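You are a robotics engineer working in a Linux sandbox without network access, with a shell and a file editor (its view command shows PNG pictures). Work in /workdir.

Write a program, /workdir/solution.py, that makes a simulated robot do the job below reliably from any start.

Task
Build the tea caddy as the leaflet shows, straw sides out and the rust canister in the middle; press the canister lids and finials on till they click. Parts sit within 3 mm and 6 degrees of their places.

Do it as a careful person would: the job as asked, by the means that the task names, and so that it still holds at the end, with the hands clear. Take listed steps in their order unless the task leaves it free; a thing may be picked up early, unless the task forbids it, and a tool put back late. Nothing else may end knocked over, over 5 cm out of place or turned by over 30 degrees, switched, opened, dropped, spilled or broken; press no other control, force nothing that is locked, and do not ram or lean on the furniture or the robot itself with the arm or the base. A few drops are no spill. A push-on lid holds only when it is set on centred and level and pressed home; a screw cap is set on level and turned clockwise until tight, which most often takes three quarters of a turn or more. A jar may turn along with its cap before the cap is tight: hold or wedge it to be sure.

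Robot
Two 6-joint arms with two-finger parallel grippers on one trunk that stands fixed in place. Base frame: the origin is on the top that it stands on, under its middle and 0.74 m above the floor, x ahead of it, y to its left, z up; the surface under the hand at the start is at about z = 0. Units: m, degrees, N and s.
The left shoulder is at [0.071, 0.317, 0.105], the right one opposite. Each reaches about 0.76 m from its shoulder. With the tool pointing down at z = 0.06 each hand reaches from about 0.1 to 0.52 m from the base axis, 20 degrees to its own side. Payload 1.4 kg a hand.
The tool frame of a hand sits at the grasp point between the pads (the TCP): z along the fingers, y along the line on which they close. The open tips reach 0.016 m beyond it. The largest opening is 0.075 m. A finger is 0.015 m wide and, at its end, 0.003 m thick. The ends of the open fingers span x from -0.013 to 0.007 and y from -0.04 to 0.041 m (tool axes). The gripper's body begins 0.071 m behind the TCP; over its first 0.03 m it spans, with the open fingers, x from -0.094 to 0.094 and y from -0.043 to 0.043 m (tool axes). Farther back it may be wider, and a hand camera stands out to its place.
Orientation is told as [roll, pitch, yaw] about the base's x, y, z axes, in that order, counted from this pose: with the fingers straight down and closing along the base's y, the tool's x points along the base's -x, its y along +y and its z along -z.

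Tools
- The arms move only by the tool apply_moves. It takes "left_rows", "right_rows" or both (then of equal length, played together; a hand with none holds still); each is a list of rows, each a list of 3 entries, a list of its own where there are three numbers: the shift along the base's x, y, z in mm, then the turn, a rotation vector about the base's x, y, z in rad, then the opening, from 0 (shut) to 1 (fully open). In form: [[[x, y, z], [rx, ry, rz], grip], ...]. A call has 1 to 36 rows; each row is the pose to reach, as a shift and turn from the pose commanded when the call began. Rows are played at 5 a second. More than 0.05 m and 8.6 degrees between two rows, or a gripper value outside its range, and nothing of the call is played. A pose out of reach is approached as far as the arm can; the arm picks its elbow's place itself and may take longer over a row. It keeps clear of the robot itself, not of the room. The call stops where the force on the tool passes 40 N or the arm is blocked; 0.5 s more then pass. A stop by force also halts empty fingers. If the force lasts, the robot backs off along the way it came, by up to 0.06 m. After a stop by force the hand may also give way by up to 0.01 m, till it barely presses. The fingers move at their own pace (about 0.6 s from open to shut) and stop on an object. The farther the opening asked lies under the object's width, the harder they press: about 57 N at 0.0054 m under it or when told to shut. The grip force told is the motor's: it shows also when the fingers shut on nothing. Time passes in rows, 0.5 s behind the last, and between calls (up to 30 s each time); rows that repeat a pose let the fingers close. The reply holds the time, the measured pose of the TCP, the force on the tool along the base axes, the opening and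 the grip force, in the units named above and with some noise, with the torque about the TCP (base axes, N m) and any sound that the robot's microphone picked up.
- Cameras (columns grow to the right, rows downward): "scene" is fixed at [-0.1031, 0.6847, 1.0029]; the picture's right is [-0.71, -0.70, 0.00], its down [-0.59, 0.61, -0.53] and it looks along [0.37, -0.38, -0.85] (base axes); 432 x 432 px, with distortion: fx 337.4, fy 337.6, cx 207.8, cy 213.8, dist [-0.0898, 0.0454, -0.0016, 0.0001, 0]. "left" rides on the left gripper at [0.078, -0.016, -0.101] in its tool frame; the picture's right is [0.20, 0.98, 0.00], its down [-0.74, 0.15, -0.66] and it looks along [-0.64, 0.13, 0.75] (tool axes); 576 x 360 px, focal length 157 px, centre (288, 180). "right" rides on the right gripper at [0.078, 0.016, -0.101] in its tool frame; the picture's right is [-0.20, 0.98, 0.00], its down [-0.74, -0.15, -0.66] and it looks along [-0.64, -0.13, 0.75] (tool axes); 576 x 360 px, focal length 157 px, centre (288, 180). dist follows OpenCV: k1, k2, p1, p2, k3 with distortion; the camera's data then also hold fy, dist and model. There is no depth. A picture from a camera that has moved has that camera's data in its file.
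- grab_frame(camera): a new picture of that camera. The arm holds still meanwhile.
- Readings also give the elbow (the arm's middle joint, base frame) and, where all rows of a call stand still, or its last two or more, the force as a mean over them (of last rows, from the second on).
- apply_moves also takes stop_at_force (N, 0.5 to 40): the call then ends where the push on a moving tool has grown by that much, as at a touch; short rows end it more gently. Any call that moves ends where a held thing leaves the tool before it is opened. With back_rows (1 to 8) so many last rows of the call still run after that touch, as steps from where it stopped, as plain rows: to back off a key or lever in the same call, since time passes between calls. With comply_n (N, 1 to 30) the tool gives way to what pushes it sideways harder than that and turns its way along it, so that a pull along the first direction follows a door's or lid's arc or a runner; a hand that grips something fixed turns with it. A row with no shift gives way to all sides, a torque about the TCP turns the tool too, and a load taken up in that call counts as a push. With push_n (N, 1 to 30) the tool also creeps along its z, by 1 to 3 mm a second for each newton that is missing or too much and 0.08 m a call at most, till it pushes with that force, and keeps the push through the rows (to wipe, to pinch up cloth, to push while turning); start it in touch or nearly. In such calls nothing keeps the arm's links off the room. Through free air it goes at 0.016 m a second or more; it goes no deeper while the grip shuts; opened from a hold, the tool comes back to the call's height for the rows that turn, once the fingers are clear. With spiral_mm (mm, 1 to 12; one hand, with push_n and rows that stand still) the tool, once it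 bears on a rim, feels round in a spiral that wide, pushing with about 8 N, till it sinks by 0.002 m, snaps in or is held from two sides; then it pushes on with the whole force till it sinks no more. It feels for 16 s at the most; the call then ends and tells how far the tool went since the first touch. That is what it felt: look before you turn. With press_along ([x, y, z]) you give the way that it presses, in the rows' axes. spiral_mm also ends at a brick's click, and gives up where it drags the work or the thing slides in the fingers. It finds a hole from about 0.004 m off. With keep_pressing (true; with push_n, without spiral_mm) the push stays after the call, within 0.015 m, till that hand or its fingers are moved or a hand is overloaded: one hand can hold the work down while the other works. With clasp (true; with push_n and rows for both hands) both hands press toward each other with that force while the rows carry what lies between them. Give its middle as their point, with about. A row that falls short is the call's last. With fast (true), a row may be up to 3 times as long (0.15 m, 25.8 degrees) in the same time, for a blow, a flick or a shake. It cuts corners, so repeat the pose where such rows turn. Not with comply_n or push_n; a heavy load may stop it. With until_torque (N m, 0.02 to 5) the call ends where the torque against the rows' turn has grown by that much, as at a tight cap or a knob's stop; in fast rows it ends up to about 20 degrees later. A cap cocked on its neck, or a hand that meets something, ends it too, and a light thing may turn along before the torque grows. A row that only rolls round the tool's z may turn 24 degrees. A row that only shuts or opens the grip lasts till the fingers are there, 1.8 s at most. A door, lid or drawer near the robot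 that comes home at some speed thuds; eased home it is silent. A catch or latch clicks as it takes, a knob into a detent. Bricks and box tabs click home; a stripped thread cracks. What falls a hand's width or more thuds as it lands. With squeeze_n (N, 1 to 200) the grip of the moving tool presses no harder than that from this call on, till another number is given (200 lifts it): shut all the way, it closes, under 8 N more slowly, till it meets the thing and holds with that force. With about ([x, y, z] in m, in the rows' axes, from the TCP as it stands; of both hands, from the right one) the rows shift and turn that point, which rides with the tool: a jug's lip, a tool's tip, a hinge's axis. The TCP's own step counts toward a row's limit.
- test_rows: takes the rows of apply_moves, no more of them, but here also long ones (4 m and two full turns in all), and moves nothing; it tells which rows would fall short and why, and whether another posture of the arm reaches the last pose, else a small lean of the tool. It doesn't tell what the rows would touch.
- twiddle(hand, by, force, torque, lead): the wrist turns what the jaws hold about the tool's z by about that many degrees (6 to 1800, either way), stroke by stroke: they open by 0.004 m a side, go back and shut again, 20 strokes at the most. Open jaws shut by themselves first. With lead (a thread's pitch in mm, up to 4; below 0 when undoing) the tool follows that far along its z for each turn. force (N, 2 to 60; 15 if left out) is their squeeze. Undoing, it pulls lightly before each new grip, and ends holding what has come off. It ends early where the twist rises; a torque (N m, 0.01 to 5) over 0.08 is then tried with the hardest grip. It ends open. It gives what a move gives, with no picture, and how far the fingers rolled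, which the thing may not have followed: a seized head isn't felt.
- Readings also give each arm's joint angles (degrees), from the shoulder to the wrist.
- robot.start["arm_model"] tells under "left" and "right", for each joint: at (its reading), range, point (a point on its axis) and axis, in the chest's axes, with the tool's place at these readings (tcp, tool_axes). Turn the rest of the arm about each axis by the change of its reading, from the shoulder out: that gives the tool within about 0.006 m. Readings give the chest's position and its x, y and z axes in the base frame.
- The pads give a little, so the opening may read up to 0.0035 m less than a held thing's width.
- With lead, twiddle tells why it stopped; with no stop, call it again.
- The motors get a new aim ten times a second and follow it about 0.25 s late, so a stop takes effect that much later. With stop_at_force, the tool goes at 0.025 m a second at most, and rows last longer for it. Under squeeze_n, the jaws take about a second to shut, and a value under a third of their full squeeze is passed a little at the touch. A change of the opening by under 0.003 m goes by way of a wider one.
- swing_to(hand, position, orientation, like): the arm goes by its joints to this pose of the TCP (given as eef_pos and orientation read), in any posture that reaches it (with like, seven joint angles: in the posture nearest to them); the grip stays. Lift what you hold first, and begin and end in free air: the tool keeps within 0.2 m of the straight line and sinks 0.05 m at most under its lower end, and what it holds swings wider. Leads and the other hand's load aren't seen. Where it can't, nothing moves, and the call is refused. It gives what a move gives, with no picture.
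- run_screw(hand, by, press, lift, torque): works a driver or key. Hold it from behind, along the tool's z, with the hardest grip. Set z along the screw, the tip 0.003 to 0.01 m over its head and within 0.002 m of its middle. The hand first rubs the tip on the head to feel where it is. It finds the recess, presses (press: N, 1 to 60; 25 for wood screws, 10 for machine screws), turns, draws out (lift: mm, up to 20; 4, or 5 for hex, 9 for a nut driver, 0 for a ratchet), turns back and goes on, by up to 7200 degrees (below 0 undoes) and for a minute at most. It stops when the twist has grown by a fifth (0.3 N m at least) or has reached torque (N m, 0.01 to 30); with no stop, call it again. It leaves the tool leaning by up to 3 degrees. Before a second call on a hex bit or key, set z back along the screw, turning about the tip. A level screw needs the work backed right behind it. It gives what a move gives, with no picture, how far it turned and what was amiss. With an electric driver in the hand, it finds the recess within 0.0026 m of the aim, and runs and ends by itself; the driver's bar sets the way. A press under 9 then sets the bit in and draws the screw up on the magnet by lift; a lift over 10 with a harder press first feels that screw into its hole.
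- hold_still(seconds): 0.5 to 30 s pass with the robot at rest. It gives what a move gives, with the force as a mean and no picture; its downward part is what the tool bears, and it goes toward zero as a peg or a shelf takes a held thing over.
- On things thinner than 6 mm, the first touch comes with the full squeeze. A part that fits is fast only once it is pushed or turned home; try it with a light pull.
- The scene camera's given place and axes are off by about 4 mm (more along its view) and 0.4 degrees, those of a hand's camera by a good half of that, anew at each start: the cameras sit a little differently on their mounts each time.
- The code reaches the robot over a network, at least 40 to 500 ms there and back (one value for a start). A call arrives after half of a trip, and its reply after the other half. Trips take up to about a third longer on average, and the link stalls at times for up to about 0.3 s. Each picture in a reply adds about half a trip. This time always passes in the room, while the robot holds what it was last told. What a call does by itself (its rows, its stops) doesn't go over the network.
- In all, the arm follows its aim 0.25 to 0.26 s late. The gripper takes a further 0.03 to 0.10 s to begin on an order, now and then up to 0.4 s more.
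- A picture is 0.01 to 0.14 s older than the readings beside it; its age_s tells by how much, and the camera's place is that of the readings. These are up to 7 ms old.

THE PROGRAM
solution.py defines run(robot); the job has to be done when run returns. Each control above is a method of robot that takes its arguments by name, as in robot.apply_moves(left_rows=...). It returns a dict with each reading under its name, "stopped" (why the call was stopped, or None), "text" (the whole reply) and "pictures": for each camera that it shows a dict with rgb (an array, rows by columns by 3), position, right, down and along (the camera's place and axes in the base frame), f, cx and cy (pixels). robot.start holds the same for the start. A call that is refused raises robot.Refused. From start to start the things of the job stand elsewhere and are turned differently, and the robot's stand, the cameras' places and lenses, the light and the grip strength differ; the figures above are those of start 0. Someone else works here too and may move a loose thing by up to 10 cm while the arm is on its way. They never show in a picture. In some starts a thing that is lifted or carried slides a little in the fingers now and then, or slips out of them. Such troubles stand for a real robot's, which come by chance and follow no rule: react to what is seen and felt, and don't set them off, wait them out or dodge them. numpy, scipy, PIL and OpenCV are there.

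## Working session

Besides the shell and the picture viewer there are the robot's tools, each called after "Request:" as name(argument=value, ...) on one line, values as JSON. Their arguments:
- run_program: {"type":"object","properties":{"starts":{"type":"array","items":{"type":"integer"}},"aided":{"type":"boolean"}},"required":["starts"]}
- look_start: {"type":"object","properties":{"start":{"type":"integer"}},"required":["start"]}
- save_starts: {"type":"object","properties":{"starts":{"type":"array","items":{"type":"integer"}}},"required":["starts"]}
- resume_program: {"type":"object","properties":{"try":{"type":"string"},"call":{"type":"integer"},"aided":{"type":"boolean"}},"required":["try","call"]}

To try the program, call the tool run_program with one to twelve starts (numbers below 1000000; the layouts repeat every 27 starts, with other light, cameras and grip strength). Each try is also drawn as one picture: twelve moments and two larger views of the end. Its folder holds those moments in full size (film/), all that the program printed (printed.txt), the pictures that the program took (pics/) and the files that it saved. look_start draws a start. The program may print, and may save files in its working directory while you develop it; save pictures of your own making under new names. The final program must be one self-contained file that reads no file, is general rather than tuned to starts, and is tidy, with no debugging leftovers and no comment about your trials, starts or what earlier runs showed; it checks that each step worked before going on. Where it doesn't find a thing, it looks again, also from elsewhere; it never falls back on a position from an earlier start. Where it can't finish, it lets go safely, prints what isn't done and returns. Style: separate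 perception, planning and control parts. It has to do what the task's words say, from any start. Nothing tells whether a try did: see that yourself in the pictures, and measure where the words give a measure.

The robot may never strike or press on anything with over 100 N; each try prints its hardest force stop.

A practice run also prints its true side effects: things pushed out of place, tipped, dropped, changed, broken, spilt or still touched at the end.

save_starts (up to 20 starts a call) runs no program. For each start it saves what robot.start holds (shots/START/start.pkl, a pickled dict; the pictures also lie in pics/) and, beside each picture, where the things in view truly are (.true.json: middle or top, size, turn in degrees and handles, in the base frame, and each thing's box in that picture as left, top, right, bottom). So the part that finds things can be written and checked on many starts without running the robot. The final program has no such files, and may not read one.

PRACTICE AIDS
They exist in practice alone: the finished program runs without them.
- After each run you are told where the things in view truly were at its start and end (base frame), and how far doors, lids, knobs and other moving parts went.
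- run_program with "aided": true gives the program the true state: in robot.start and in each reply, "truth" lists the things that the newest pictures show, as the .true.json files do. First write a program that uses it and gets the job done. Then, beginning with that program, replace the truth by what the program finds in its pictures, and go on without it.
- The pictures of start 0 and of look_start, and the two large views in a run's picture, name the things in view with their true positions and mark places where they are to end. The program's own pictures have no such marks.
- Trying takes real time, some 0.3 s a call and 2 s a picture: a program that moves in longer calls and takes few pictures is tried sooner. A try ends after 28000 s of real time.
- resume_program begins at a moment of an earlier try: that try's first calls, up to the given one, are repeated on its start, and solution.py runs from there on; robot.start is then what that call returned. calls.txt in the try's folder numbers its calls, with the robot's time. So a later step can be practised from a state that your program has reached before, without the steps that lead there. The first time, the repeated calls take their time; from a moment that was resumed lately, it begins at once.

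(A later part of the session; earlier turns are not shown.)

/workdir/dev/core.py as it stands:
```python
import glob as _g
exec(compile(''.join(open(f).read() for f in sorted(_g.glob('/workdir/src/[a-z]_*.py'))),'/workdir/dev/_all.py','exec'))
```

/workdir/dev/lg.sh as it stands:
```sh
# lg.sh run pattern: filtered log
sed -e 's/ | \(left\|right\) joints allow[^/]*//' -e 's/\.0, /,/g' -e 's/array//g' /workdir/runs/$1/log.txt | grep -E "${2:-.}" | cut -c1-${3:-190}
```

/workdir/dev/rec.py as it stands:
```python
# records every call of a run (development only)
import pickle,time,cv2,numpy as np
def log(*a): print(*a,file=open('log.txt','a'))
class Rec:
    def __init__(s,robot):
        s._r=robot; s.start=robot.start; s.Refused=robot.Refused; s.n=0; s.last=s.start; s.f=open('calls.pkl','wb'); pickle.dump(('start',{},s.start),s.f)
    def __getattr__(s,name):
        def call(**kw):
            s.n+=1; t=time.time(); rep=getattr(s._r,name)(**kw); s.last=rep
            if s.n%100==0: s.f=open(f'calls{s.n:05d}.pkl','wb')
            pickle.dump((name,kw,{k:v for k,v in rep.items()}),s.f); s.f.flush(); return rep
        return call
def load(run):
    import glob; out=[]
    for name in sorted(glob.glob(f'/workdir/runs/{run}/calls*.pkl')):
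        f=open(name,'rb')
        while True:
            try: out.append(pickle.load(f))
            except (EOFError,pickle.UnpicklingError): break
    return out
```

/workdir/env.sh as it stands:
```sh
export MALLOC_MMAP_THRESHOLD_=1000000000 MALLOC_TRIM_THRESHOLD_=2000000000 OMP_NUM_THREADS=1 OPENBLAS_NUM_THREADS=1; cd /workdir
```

View /workdir/v/a.png

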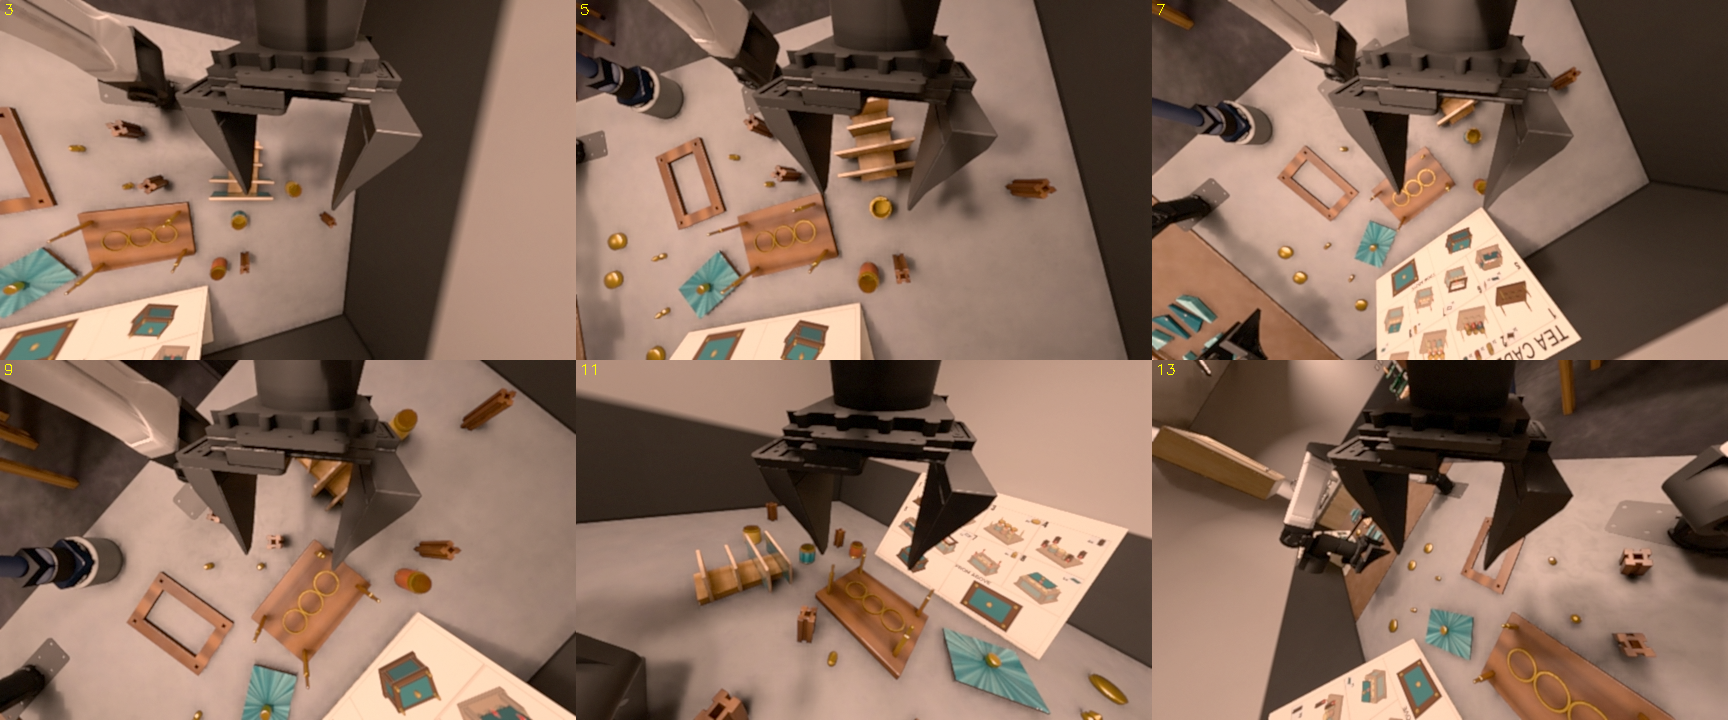

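```bash
cd /workdir; . ./env.sh; wc -l src/*.py; cat dev/rp.py; bash dev/lg.sh 028_start37 | head -40
```

```text
   268 src/a_base.py
    82 src/b_shapes.py
    97 src/b_thekinds.py
    71 src/c_kin.py
   196 src/d_see.py
   294 src/e_scene.py
   162 src/f_find.py
   141 src/g_room.py
   315 src/h_plan.py
   175 src/i_arm.py
   256 src/j_hands.py
   248 src/k_job.py
  2305 total
# replays the survey of a run through the present perception
from dv import *
import core,tr
from rec import load
class Replay:
    def __init__(s,run): s.C=load(run); s.start=s.C[0][2]; s.i=0; s.Refused=Exception
    def apply_moves(s,**kw):
        j=s.i
        while s.C[j+1][0]=='apply_moves': j+=1
        side='left' if 'left_rows' in kw else 'right'
        while j>0 and not(s.C[j][0]=='apply_moves' and side+'_rows' in s.C[j][1]): j-=1
        return s.C[j][2]
    def grab_frame(s,camera):
        s.i+=1
        while s.C[s.i][0]!='grab_frame': s.i+=1
        return s.C[s.i][2]
def surveyed(run):
    core.trace=lambda *a:None; R=Replay(run); R.n=0; tr.R=R; job=Job(R)
    def view_from(arm,posture):
        rep=R.apply_moves(**{arm.side+'_rows':0}); job.scene.follow(arm.hand,arm.hand.read(rep)); return [job.look(arm)]
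    job.view_from=view_from; return job
if __name__=='__main__':
    so=Search.share_out
    def share_out(self,wanted):
        f=so(self,wanted); print(' '.join(f'{k.name[:8]}:{a:.2f}'+('(lying)' if p[2,2]<.9 else '') for (k,p),a in zip(f,getattr(self,'scores',[]))))
        if len(f)<len(wanted): print('  REJ',[(round(s,2),k.name,(p[:2,3]*1000).round()) for s,k,p in sorted(self.tested,key=lambda c:-c[0])[:5]])
        return f
    Search.share_out=share_out
    for run in sys.argv[1:]:
        print(run); job=surveyed(run); job.survey(); pickle.dump((job.scene,job.pictures),open(f'/tmp/sv_{run}.pkl','wb'))
9 astray ['left']
9 astray ['left']
9 astray ['left']
9 astray ['left']
9 astray ['left']
9 astray ['left']
9 astray ['left']
9 astray ['left']
26 astray ['left', 'right']
26 astray ['left', 'right']
26 astray ['left', 'right']
26 astray ['left', 'right']
26 astray ['left', 'right']
26 astray ['left', 'right']
26 astray ['left', 'right']
26 astray ['left', 'right']
26 astray ['left', 'right']
26 astray ['left', 'right']
26 astray ['left', 'right']
26 astray ['left', 'right']
26 looking again for ['leaflet', 'collar', 'sunburst lid', 'rack of panels', 'teal canister', 'rust canister', 'golden canister', 'canister lid', 'canister lid', 'canister lid', 'post', 'pos
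36 astray ['left', 'right']
36 astray ['left', 'right']
36 astray ['left', 'right']
36 astray ['left', 'right']
36 astray ['left', 'right']
36 astray ['left', 'right']
36 astray ['left', 'right']
36 astray ['left', 'right']
36 looking again for ['leaflet', 'collar', 'rack of panels', 'teal canister', 'rust canister', 'canister lid', 'post', 'post', 'post', 'post', 'finial']
45 looking again for ['leaflet', 'rack of panels', 'teal canister', 'rust canister', 'post', 'post', 'post', 'post', 'finial']
55 looking again for ['leaflet', 'rack of panels', 'teal canister', 'rust canister', 'post', 'post', 'post', 'post']
64 looking again for ['leaflet', 'rack of panels', 'teal canister', 'rust canister', 'post', 'post', 'post', 'post']
72 looking again for ['leaflet', 'rack of panels', 'teal canister', 'rust canister', 'post', 'post', 'post', 'post']
GAVE UP the rack of panels is nowhere to be seen
undone ['everything']
```

```bash
cd /workdir; cat src/d_see.py
```

```text
# =============================================================================
# Perception: pictures, and how well a shape's edges lie on them
# =============================================================================

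def sample(image, pixels):
    flat = pixels.reshape(len(pixels), -1, 2).astype(np.float32)
    values = cv2.remap(image, flat[..., 0], flat[..., 1], cv2.INTER_LINEAR, borderMode=cv2.BORDER_REPLICATE)
    return values.reshape(pixels.shape[:-1] + image.shape[2:])


def tint_of(rgb):
    """Red against blue and green against both, whatever the brightness; and the brightness, weighed less."""
    red, green, blue = np.moveaxis(rgb, -1, 0)
    warm, leafy, total = red - blue, 2 * green - red - blue, red + green + blue + 12
    scale = np.hypot(warm, leafy) + 0.25 * total
    return np.stack([warm / scale, leafy / scale, 0.2 * np.log(total)], -1)


class Picture:
    """A hand camera's picture, balanced so that the table is grey, with that hand's reading."""

    def __init__(self, shot, hand):
        self.hand, self.reading, self.agreement = hand, hand.reading, 0
        self.focal, self.middle = shot["f"], np.array([shot["cx"], shot["cy"]]) - 0.5
        rgb = shot["rgb"].astype(np.float32)
        pixels = rgb[::4, ::4].reshape(-1, 3)
        shares = pixels / (pixels.sum(1, keepdims=True) + 1e-6)
        shares, grey = shares[(pixels.sum(1) > 150) & (pixels.max(1) < 235)], hand.grey
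        for width in (0.09, 0.05, 0.025, 0.015):
            close = shares[np.linalg.norm(shares - grey, axis=1) < width]
            grey = np.median(close, axis=0) if len(close) > 300 else grey
        self.grey, self.image = grey, rgb / (3 * grey).astype(np.float32)
        self.tint = tint_of(self.image)
        self.extent = np.array(rgb.shape[1::-1])

    def project(self, points):
        return points[..., :2] / np.maximum(points[..., 2:], 1e-3) * self.focal + self.middle

    def rays(self, pixels):
        return unit(np.concatenate([(pixels - self.middle) / self.focal, np.ones(pixels.shape[:-1] + (1,))], -1))

    def shows(self, points, border=3):
        pixels = self.project(points)
        return (points[..., 2] > 0.02) & (pixels > border).all(-1) & (pixels < self.extent - 1 - border).all(-1)

    def owners(self, placed, stride):
        """For every so manyth pixel, which of the (pose, shape) pairs the camera should see there; -1 for none."""
        grid = np.stack(np.meshgrid(*(np.arange(0, n, stride) for n in self.extent)), -1)
        rays = self.rays(grid).reshape(-1, 3) @ self.camera[:3, :3].T
        return cast(self.camera[:3, 3], rays, placed)[3].reshape(grid.shape[:2])

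    def repeats(self, earlier, region):
        """Whether the pattern inside a region lies just where it lay in an earlier picture."""
        rows, columns = np.nonzero(cv2.erode(region.astype(np.uint8), np.ones((5, 5)), borderValue=0))
        old, new = (np.dstack(np.gradient(cv2.GaussianBlur(p.tint, (0, 0), 1.2), axis=(0, 1))) for p in (earlier, self))
        still, *shifted = (unit(old[rows, columns].ravel()) @ unit(new[rows + i, columns + j].ravel())
                           for i, j in itertools.product((0, -2, 2), repeat=2))
        return still > max(0.5, max(shifted) + 0.06)

    def likeness(self, stuffs):
        """How much each pixel looks like one of these stuffs, from 0 to 1."""
        depth = np.linalg.norm(self.tint[..., :2], axis=-1)
        if PAPER in stuffs:
            light = self.image.mean(-1)
            table = np.median(light[(depth < 0.1) & (light > 70)])
            return np.clip((light - table) / (min(1.6 * table, 245) - table) * 3 - 1.5, 0, 1)
        nearest = (self.tint[..., :2] @ unit(TINTS[list(stuffs), :2]).T.astype(np.float32)).max(-1) / (depth + 1e-6)
        return np.clip((depth - 0.12) / 0.1, 0, 1) * np.clip((nearest - 0.88) / 0.08, 0, 1)


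class Outline:
    """Points on the edges of one thing that a camera should see, with the stuff on either side."""
    NOISE = 0.4

    def __init__(self, picture, camera, placed, index, spacing=2.5):
        pose, shape = placed[index]
        view = inverse(camera) @ pose
        eye = inverse(view)[:3, 3]
        edges = [(*edge, np.full(len(edge[0]), number)) for number, solid in enumerate(shape.solids) if solid.traced
                 for edge in solid.edges(eye, spacing * max(size(solid.centre - eye), 0.1) / picture.focal)]
        points, tangents, solids = (np.concatenate(column) for column in zip(*edges))
        spots = apply(view, points)
        pixels = picture.project(spots)
        runs = picture.project(apply(view, points + 1e-4 * tangents)) - pixels
        keep = picture.shows(spots) & (np.linalg.norm(runs, axis=1) * spots[:, 2] > 2.5e-5 * picture.focal)
        points, solids, spots, pixels, runs = (a[keep] for a in (points, solids, spots, pixels, runs))
        normals = unit(runs[:, ::-1] * (-1, 1))
        rays = picture.rays(np.concatenate([pixels + k * normals for k in (0, -0.8, 0.8)])) @ camera[:3, :3].T
        depth, stuff, facing, owner = (a.reshape(3, len(points), *a.shape[1:]) for a in cast(camera[:3, 3], rays, placed))
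        reach, own = np.linalg.norm(spots, axis=1), owner[1:] == index
        keep = (depth[0] > reach - 1.2 * MM) & own.any(0) & (own | (depth[1:] > reach - 2 * MM)).all(0)
        keep &= (stuff[1] != stuff[2]) | ((facing[1] * facing[2]).sum(1) < 0.7) | (abs(depth[1] - depth[2]) > 6 * MM)
        self.picture, self.points, self.normals, self.solids = picture, points[keep], normals[keep], solids[keep]
        self.stuffs, self.outward = stuff[1:, keep], (own[0] * 1.0 - own[1])[keep]
        self.change = TINTS[self.stuffs[1]] - TINTS[self.stuffs[0]]
        self.bold = np.linalg.norm(self.change, axis=1) > 0.15

    def __len__(self):
        return len(self.points)

    def slopes(self, view):
        """How far each point moves across its edge, in pixels, for a step in the thing's own axes."""
        spots = apply(view, self.points)
        pull = np.c_[self.normals, -(self.normals * spots[:, :2]).sum(1) / spots[:, 2]]
        pull = pull * (self.picture.focal / spots[:, 2:]) @ view[:3, :3]
        return np.c_[pull, np.cross(self.points, pull)]

    def match(self, view, reach):
        """Looks across each edge for a step of the right colours: how far off it lies, and how clear it is."""
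        picture, normals = self.picture, self.normals[:, None]
        span = np.ceil(np.max(reach)) + 2.5
        offsets = np.arange(-span, span + 0.1, 0.5)
        line = picture.project(apply(view, self.points))[:, None] + offsets[:, None] * normals
        colours = sum(sample(picture.image, line + k * normals[..., ::-1] * (1, -1)) for k in (-1, 0, 1)) / 3
        steps = colours[:, 2:] - colours[:, :-2]
        strength = np.sqrt(steps.mean(-1) ** 2 + 3 * steps.var(-1))
        before, here, after, offsets = strength[:, 2:-4], strength[:, 3:-3], strength[:, 4:-2], offsets[4:-4]
        tints = tint_of(colours)
        change, wanted = tints[:, 8:] - tints[:, :-8], self.change[:, None]
        fits = np.where(self.bold[:, None],
                        np.clip(2 * (change * wanted).sum(-1) / ((wanted ** 2).sum(-1) + 1e-6), 0, 1),
                        0.7 * np.clip(1.3 - 3 * np.linalg.norm(change[..., :2], axis=-1), 0, 1))
        far = offsets / np.reshape(reach, (-1, 1))
        score = (here >= before) * (here > after) * here / (here + 8) * fits * np.exp(-far ** 2 / 2) * (abs(far) < 1.2)
        best = np.arange(len(score)), score.argmax(1)
        a, b, c = before[best], here[best], after[best]
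        clear = score[best] * (score[best] > 0.12)
        return (offsets[best[1]] + 0.25 * (a - c) / np.minimum(a - 2 * b + c, -1e-6)) * (clear > 0), clear

    def contrast(self, views, width):
        """For many views at once: how well the colours on both sides of the edges agree, from 0 to about 1."""
        chosen = np.flatnonzero(self.bold)
        chosen = chosen[::1 + len(chosen) // 120]
        spots = self.points[chosen] @ views[:, :3, :3].transpose(0, 2, 1) + views[:, None, :3, 3]
        pixels, side, wanted = self.picture.project(spots), width * self.normals[chosen], self.change[chosen]
        change = sample(self.picture.tint, pixels + side) - sample(self.picture.tint, pixels - side)
        square = (wanted ** 2).sum(1)
        astray = abs(change[..., 0] * wanted[:, 1] - change[..., 1] * wanted[:, 0]) / square
        return (np.clip((change * wanted).sum(-1) / square, -0.5, 0.8) - np.clip(astray - 0.2, 0, 0.4)).mean(1) / 0.8

    def blur(self, view, doubt):
        """How far off, in pixels, the edges may be for this covariance of the thing's pose."""
        slopes = self.slopes(view)
        return float(np.sqrt(np.percentile((slopes @ doubt * slopes).sum(1), 80)))

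    def fit(self, view, doubt, step, reaches, glare):
        """Draws the outline onto the picture, where the thing may look larger or smaller by `glare` pixels all round.

        Gives the step, the information gained and the share of edges met.
        """
        for reach in reaches:
            now = view @ stepped(step)
            offsets, clear = self.match(now, reach)
            slopes = np.c_[self.slopes(now), self.outward]
            misses, offsets = offsets, offsets + slopes[:, :6] @ step
            for tolerance in (reach, 0.5 * reach, 0.3 * reach):
                weights = clear / (1 + (misses / tolerance) ** 2) / (self.NOISE ** 2 * (1 + len(self) / 40))
                normal, pull = slopes.T @ (slopes * weights[:, None]), slopes.T @ (weights * offsets)
                swell = normal[6] / (normal[6, 6] + glare ** -2)
                information = (normal - np.outer(swell, normal[6]))[:6, :6]
                step = doubt @ np.linalg.solve(information @ doubt + np.eye(6), (pull - swell * pull[6])[:6])
                grown = pull[6] / (normal[6, 6] + glare ** -2) - swell[:6] @ step
                misses = offsets - slopes @ np.r_[step, grown]
        return step, information, float(((clear > 0.15) & (abs(misses) < 0.9))[self.bold].mean())


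def covariance(pose, spread, axes=None):
    """The covariance, in a pose's own axes, of these deviations along other axes (else the base's, at the pose)."""
    slopes = np.linalg.solve(in_axes(pose), in_axes(upright(*pose[:3, 3]) if axes is None else axes))
    return slopes @ np.diag(spread ** 2) @ slopes.T


def stepped(steps):
    """The poses that steps in a thing's own axes lead to."""
    steps = np.asarray(steps)
    poses = np.zeros(steps.shape[:-1] + (4, 4))
    poses[..., :3, :3] = Rotation.from_rotvec(steps[..., 3:]).as_matrix()
    poses[..., :3, 3], poses[..., 3, 3] = steps[..., :3], 1
    return poses


def grope(sights, doubt, blur, count=500):
    """Searches, by narrowing random draws, for the step that lays (outline, view) pairs best on their pictures."""
    draws = np.random.default_rng(0)
    root, best, spread = np.linalg.cholesky(doubt), np.zeros(6), 1.3 * np.eye(6)
    for width in np.geomspace(np.clip(blur / 2, 2, 7), 1.5, 4):
        tries = best + np.vstack([np.zeros(6), draws.normal(size=(count, 6)) @ spread.T])
        poses = stepped(tries @ root.T)
        scores = np.average([outline.contrast(view @ poses, width) for outline, view in sights], axis=0,
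                            weights=[np.sqrt(outline.bold.sum()) for outline, _ in sights])
        order = np.argsort(0.002 * (tries ** 2).sum(1) - scores)
        best, around = tries[order[0]], tries[order[1:20]] - tries[order[0]]
        spread, count = np.linalg.cholesky(around.T @ around / 25 + 1e-6 * np.eye(6)), 250
    return root @ best, float(scores[order[0]])
```

```bash
cd /workdir; . ./env.sh; cat src/e_scene.py
```

```text
# =============================================================================
# Perception: where everything is, as one Kalman filter over the things and the arms' errors
# =============================================================================

def spreads(level, height, tilt, yaw):
    """Standard deviations of a pose, given in mm and degrees."""
    return np.array([level * MM, level * MM, height * MM, tilt * DEG, tilt * DEG, yaw * DEG])


def in_grip(forward, across, downward, pivoting, twisting):
    """Standard deviations of a held thing's pose in its hand's `hanging` axes; it pivots about the line between the pads."""
    return np.array([forward * MM, across * MM, downward * MM, twisting * DEG, pivoting * DEG, twisting * DEG])


ON_TABLE = spreads(3, 0.05, 0.03, 2)
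IN_RACK = spreads(0.7, 0.2, 0.5, 0.5)


class Thing:
    """A shape with a place: on the table, on another thing or in a hand."""

    def __init__(self, kind=None, local=np.eye(4), parent=None):
        self.kind, self.shape, self.local, self.parent = kind, kind and kind.shape, local, parent
        self.slot, self.seen, self.showing, self.quality, self.surprise, self.width = None, None, 0, 0.0, 0.0, 0.0

    @property
    def pose(self):
        return self.parent.pose @ self.local if self.parent else self.local

    @property
    def held(self):
        return isinstance(self.parent, Hand)

    @property
    def lies(self):
        return abs(self.pose[2, 2]) < 0.5

    @property
    def edge_on(self):
        """Whether a held thing is so thin that its hand's camera sees too little of it to tell how it has slid."""
        return self.width < 0.006

    @property
    def root(self):
        """The thing at the bottom of the pile that this one is part of."""
        return self.parent.root if isinstance(self.parent, Thing) else self

    def sway(self, count):
        """How the filter's errors move this thing, told about the origin."""
        slopes = self.parent.sway(count) if self.parent else np.zeros((6, count))
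        if self.slot:
            slopes[:, self.slot] += in_axes(self.pose)
        return slopes

    def correct(self, step):
        self.local = self.local @ stepped(step)


class Hand:
    """Where a hand truly is: its reading, put right for the joints' offsets, sag and play and for the base's lean."""
    OFFSET, SAG, PLAY, BASE, STRAY = (slice(6 * i, 6 * i + 6) for i in range(5))
    MASSES = 1.3, 1.0, 0.45, 0.4, 0.7
    STRAY_SPREAD = spreads(0.6, 0.6, 0.13, 0.15)

    def __init__(self, start, side):
        self.side, self.chain, self.slot, self.grey = side, Chain(start, side), None, np.full(3, 1 / 3)
        self.values, self.refused, self.probe = np.zeros(30), [], None
        self.values[self.SAG] = np.array([0, 0.04, 0.06, 0.27, 0.55, 0.3]) * DEG
        self.values[self.PLAY] = np.array([-0.1, 0, 0, 0, -0.02, -0.04]) * DEG
        self.spread = np.r_[np.array([1, 1.2, 1.2, 2.5, 2.5, 2.5]) * DEG, np.array([0.01, 0.03, 0.06, 0.15, 0.3, 0.4]) * DEG,
                            np.full(6, 0.05 * DEG), spreads(4, 3, 0.8, 0.3), self.STRAY_SPREAD]
        self.reading, self.gripper = (self.chain.rest, np.zeros(6), OPEN), Thing(parent=self)
        self.take(self.read(start))
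        shot = start["pictures"][side]
        lens = frame(Rotation.from_matrix(np.transpose([shot["right"], shot["down"], shot["along"]])).as_matrix(),
                     shot["position"])
        self.camera = Thing(None, inverse(self.told) @ lens, self)
        self.nominal = self.values.copy(), self.camera.local

    def forget(self):
        """Goes back to the robot's own model."""
        self.values, self.camera.local = self.nominal[0].copy(), self.nominal[1]
        self.correct(0)

    def read(self, reply):
        """The joint angles, the side of its play that each joint lies on, and the opening."""
        turned = Rotation.from_euler("xyz", reply[self.side + "_orientation"], degrees=True).as_matrix()
        angles = self.chain.solve(frame(turned @ FINGERS_DOWN, reply[self.side + "_eef_pos"]))[0][0]
        sides = np.clip(self.reading[1] + (angles - self.reading[0]) / (0.2 * DEG), -1, 1)
        return angles, sides, reply[self.side + "_gripper_width"]

    def take(self, reading):
        self.reading = reading
        self.angles, self.sides, self.width = reading
        self.gripper.shape = gripper(self.width / MM)
        self.told, self.load = self.chain.forward(self.angles)[0][0], self.loads(self.angles)[0]
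        self.correct(0)

    def loads(self, angles):
        """The torque of gravity on each joint."""
        tools, points, axes = self.chain.forward(angles)
        centres = np.concatenate([(points[:, 1:5] + points[:, 2:6]) / 2, (tools @ (0.008, 0, -0.09, 1))[:, None, :3]], 1)
        moments = np.cross(centres[:, None] - points[:, :, None], np.outer(self.MASSES, (0, 0, -9.8)))
        return (np.einsum("njmk,njk->njm", moments, axes) * np.triu(np.ones((6, 5)), -1)).sum(2)

    def bias(self, load):
        return self.values[self.OFFSET] + self.values[self.SAG] * load + self.values[self.PLAY] * self.sides

    def angles_for(self, poses):
        """The readings at which the hand truly has these poses, and how far they keep from the joints' ends."""
        poses = np.reshape(poses, (-1, 4, 4)).copy()
        poses[:, :3, :3] = turn(-self.values[self.STRAY][3:]) @ poses[:, :3, :3]
        poses[:, :3, 3] -= self.values[self.STRAY][:3]
        angles, margin = self.chain.solve(inverse(self.base) @ poses)
        angles = angles - self.bias(self.loads(angles))
        return angles, np.minimum(margin, self.chain.slack(angles))

    def poses_at(self, angles):
        """The true poses of the tool and places of the joints at these readings."""
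        angles = np.atleast_2d(angles)
        tools, points, _ = self.chain.forward(angles + self.bias(self.loads(angles)))
        tools = self.base @ tools
        tools[:, :3, 3] += self.values[self.STRAY][:3]
        return tools, apply(self.base, points)

    def correct(self, step):
        self.values = self.values + step
        self.base = nudged(upright(*self.chain.foot), self.values[self.BASE]) @ upright(*-self.chain.foot)
        tool, points, axes = (a[0] for a in self.chain.forward(self.angles + self.bias(self.load)))
        self.pose = nudged(self.base @ tool, self.values[self.STRAY])
        points, axes = apply(self.base, points), axes @ self.base[:3, :3].T
        screws = np.vstack([np.cross(points, axes).T, axes.T])
        self.slopes = np.hstack([screws, screws * self.load, screws * self.sides,
                                 pivot(np.r_[self.chain.foot, 0]), pivot(self.pose[:3, 3])])

    @property
    def hanging(self):
        """Axes between the pads, with y along their line and z as near to downward as may be."""
        across = self.pose[:3, 1]
        forward = unit(np.cross(across, (0, 0, -1)))
        return frame(np.transpose([forward, across, np.cross(forward, across)]), apply(self.pose, (0, 0, 0.006)))

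    def sway(self, count):
        slopes = np.zeros((6, count))
        slopes[:, self.slot] = self.slopes
        return slopes


def agreement(things):
    """How much of these things the last picture showed where it was expected, less how much it did not."""
    return sum(thing.showing * (1 if thing.seen else -1) for thing in things if thing.seen is not None)


class Scene:
    def __init__(self, start):
        self.doubt, self.members, self.things, self.walls, self.stands = np.zeros((0, 0)), [], [], [], []
        self.hands = {side: Hand(start, side) for side in ("left", "right")}
        self.trunk = [(np.eye(4), MAST)] + [(upright(*hand.chain.foot), FOOT) for hand in self.hands.values()]
        self.distrust_hands()

    def distrust_hands(self):
        for hand in self.hands.values():
            self.restart(hand, np.diag(hand.spread ** 2))
            self.restart(hand.camera, np.diag(spreads(2, 2, 0.3, 0.3) ** 2))

    def restart(self, member, doubt):
        """Forgets what is known of a member's error, and gives it this covariance."""
        if member.slot is None:
            member.slot = slice(len(self.doubt), len(self.doubt) + len(doubt))
            self.doubt = np.pad(self.doubt, (0, len(doubt)))
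            self.members.append(member)
        self.doubt[member.slot], self.doubt[:, member.slot] = 0, 0
        self.doubt[member.slot, member.slot] = doubt

    def put(self, thing, pose, spread, parent=None, axes=None):
        """Takes the thing to be at this pose, with these deviations along the given axes, and to ride on parent."""
        thing.parent, thing.local = parent, inverse(parent.pose) @ pose if parent else pose
        self.restart(thing, covariance(pose, spread, axes))
        if thing not in self.things:
            self.things.append(thing)
        return thing

    def loosen(self, thing, spread, axes=None):
        """Allows for a thing having shifted, or a hand having strayed, by about this much."""
        slot = slice(thing.slot.stop - 6, thing.slot.stop)
        self.doubt[slot, slot] += covariance(thing.pose, spread, axes)

    def follow(self, hand, reading):
        """Takes a hand's new reading. The error that its model leaves fades as the joints turn."""
        moved = size(reading[0] - hand.angles)
        kept = np.exp(-(moved + min(20 * moved, 0.03)) / 0.5)
        stray = np.arange(len(self.doubt))[hand.slot][hand.STRAY]
        self.doubt[stray] *= kept
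        self.doubt[:, stray] *= kept
        self.doubt[stray, stray] += (1 - kept ** 2) * hand.STRAY_SPREAD ** 2
        hand.values[hand.STRAY] *= kept
        hand.take(reading)

    def riding_on(self, root):
        return [thing for thing in self.things if thing.root is root]

    def missed(self, root):
        """Whether most of what the last picture should have shown of a pile was not there."""
        return agreement(self.riding_on(root)) < 0

    def gone(self, picture, root):
        """Whether a pile was missed, and bare table or nothing like it shows in its place."""
        pile, bodies = self.riding_on(root), self.bodies(picture)
        covered = np.isin(picture.owners([(b.pose, b.shape) for b in bodies], 3), [bodies.index(thing) for thing in pile])
        bare = np.linalg.norm(picture.tint[::3, ::3, :2], axis=-1)[covered] < 0.1
        trace("bare %.3f best %.2f" % (bare.mean(), max(thing.quality for thing in pile if thing.seen is not None)))
        return bare.sum() > 0.04 * len(bare) or all(thing.quality < 0.2 for thing in pile if thing.seen is not None)

    def bodies(self, picture):
        return self.things + [picture.hand.gripper]

    def outline(self, picture, thing):
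        bodies = self.bodies(picture)
        return Outline(picture, picture.hand.camera.pose, [(b.pose, b.shape) for b in bodies], bodies.index(thing))

    def observe(self, picture, things=None):
        """Fits things to a picture, the largest first, and notes in each thing's `seen` whether it was there."""
        self.follow(picture.hand, picture.reading)
        lens = inverse(picture.hand.camera.pose)
        spots = {thing: apply(lens @ thing.pose, thing.shape.centre) for thing in things or self.things
                 if thing.kind is not LEAFLETS}
        for thing in sorted(spots, key=lambda t: -t.shape.radius / size(spots[t])):
            large = thing.shape.radius / size(spots[thing]) * picture.focal
            thing.seen = self.fit(picture, thing) if large > 4 and picture.shows(spots[thing], -large) else None
        picture.agreement = agreement(spots)
        self.locate(picture)

    def review(self, pictures, things=None):
        """Fits things to earlier pictures."""
        readings = {hand: hand.reading for hand in self.hands.values()}
        for picture in pictures:
            if things is None:
                self.observe(picture, [picture.hand.gripper])
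            self.observe(picture, things)
        for picture in pictures:
            self.locate(picture)
        for hand, reading in readings.items():
            self.follow(hand, reading)

    def locate(self, picture):
        """Notes in a picture where its camera and its own gripper were."""
        self.follow(picture.hand, picture.reading)
        picture.camera = picture.hand.camera.pose
        picture.own = [(body.pose, body.shape) for body in self.bodies(picture) if body.parent is picture.hand]

    def retry(self, picture, thing, loose, spread, axes=None):
        """Fits a thing that was missed once more, supposing that `loose` has shifted. Only a plainly better fit counts."""
        doubt, quality = self.doubt.copy(), thing.quality
        self.loosen(loose, spread, axes)
        if self.fit(picture, thing, max(0.5 * thing.kind.clarity, quality + 0.12)):
            thing.seen = True
        else:
            self.doubt, thing.quality = doubt, quality
        return thing.seen

    def fit(self, picture, thing, least=0.38):
        """Whether the thing is about where it is thought to be; None if too little of it is in view."""
        camera, count = picture.hand.camera, len(self.doubt)
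        outline, view = self.outline(picture, thing), inverse(camera.pose) @ thing.pose
        thing.showing = outline.bold.sum()
        if thing.showing < 8:
            return None
        slopes = np.linalg.solve(in_axes(thing.pose), thing.sway(count) - camera.sway(count))
        linked = self.doubt @ slopes.T
        doubt = slopes @ linked + 1e-12 * np.eye(6)
        step, blur = np.zeros(6), outline.blur(view, doubt)
        if blur > 2.5:
            step = grope([(outline, view)], doubt, blur)[0]
            bodies, shift = self.bodies(picture), thing.pose @ stepped(step) @ inverse(thing.pose)
            placed = [(shift @ body.pose if body is thing or not (body.held or thing.held) else body.pose, body.shape)
                      for body in bodies]
            outline = Outline(picture, camera.pose, placed, bodies.index(thing))
            if outline.bold.sum() < 8:
                return None
        reaches = np.minimum((4, 3, 2, 1.5), max(1.5, 1 + 2.5 * blur))
        step, information, share = outline.fit(view, doubt, step, reaches, 1.0 if thing.held else 0.2)
        pull, contrast = np.linalg.solve(doubt, step), outline.contrast((view @ stepped(step))[None], 2)[0]
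        thing.quality, thing.surprise = (share + contrast) / 2, step @ pull
        thing.last = dict(share=share, contrast=contrast, chi=step @ pull, blur=blur, n=int(outline.bold.sum()))
        if share < 0.45 or thing.quality < least or thing.surprise > 40 or (blur > 2.5 and contrast < 0.3):
            return False
        self.doubt -= linked @ np.linalg.solve(information @ doubt + np.eye(6), information @ linked.T)
        self.doubt = (self.doubt + self.doubt.T) / 2
        errors = linked @ pull
        for member in self.members:
            member.correct(errors[member.slot])
        return True
```

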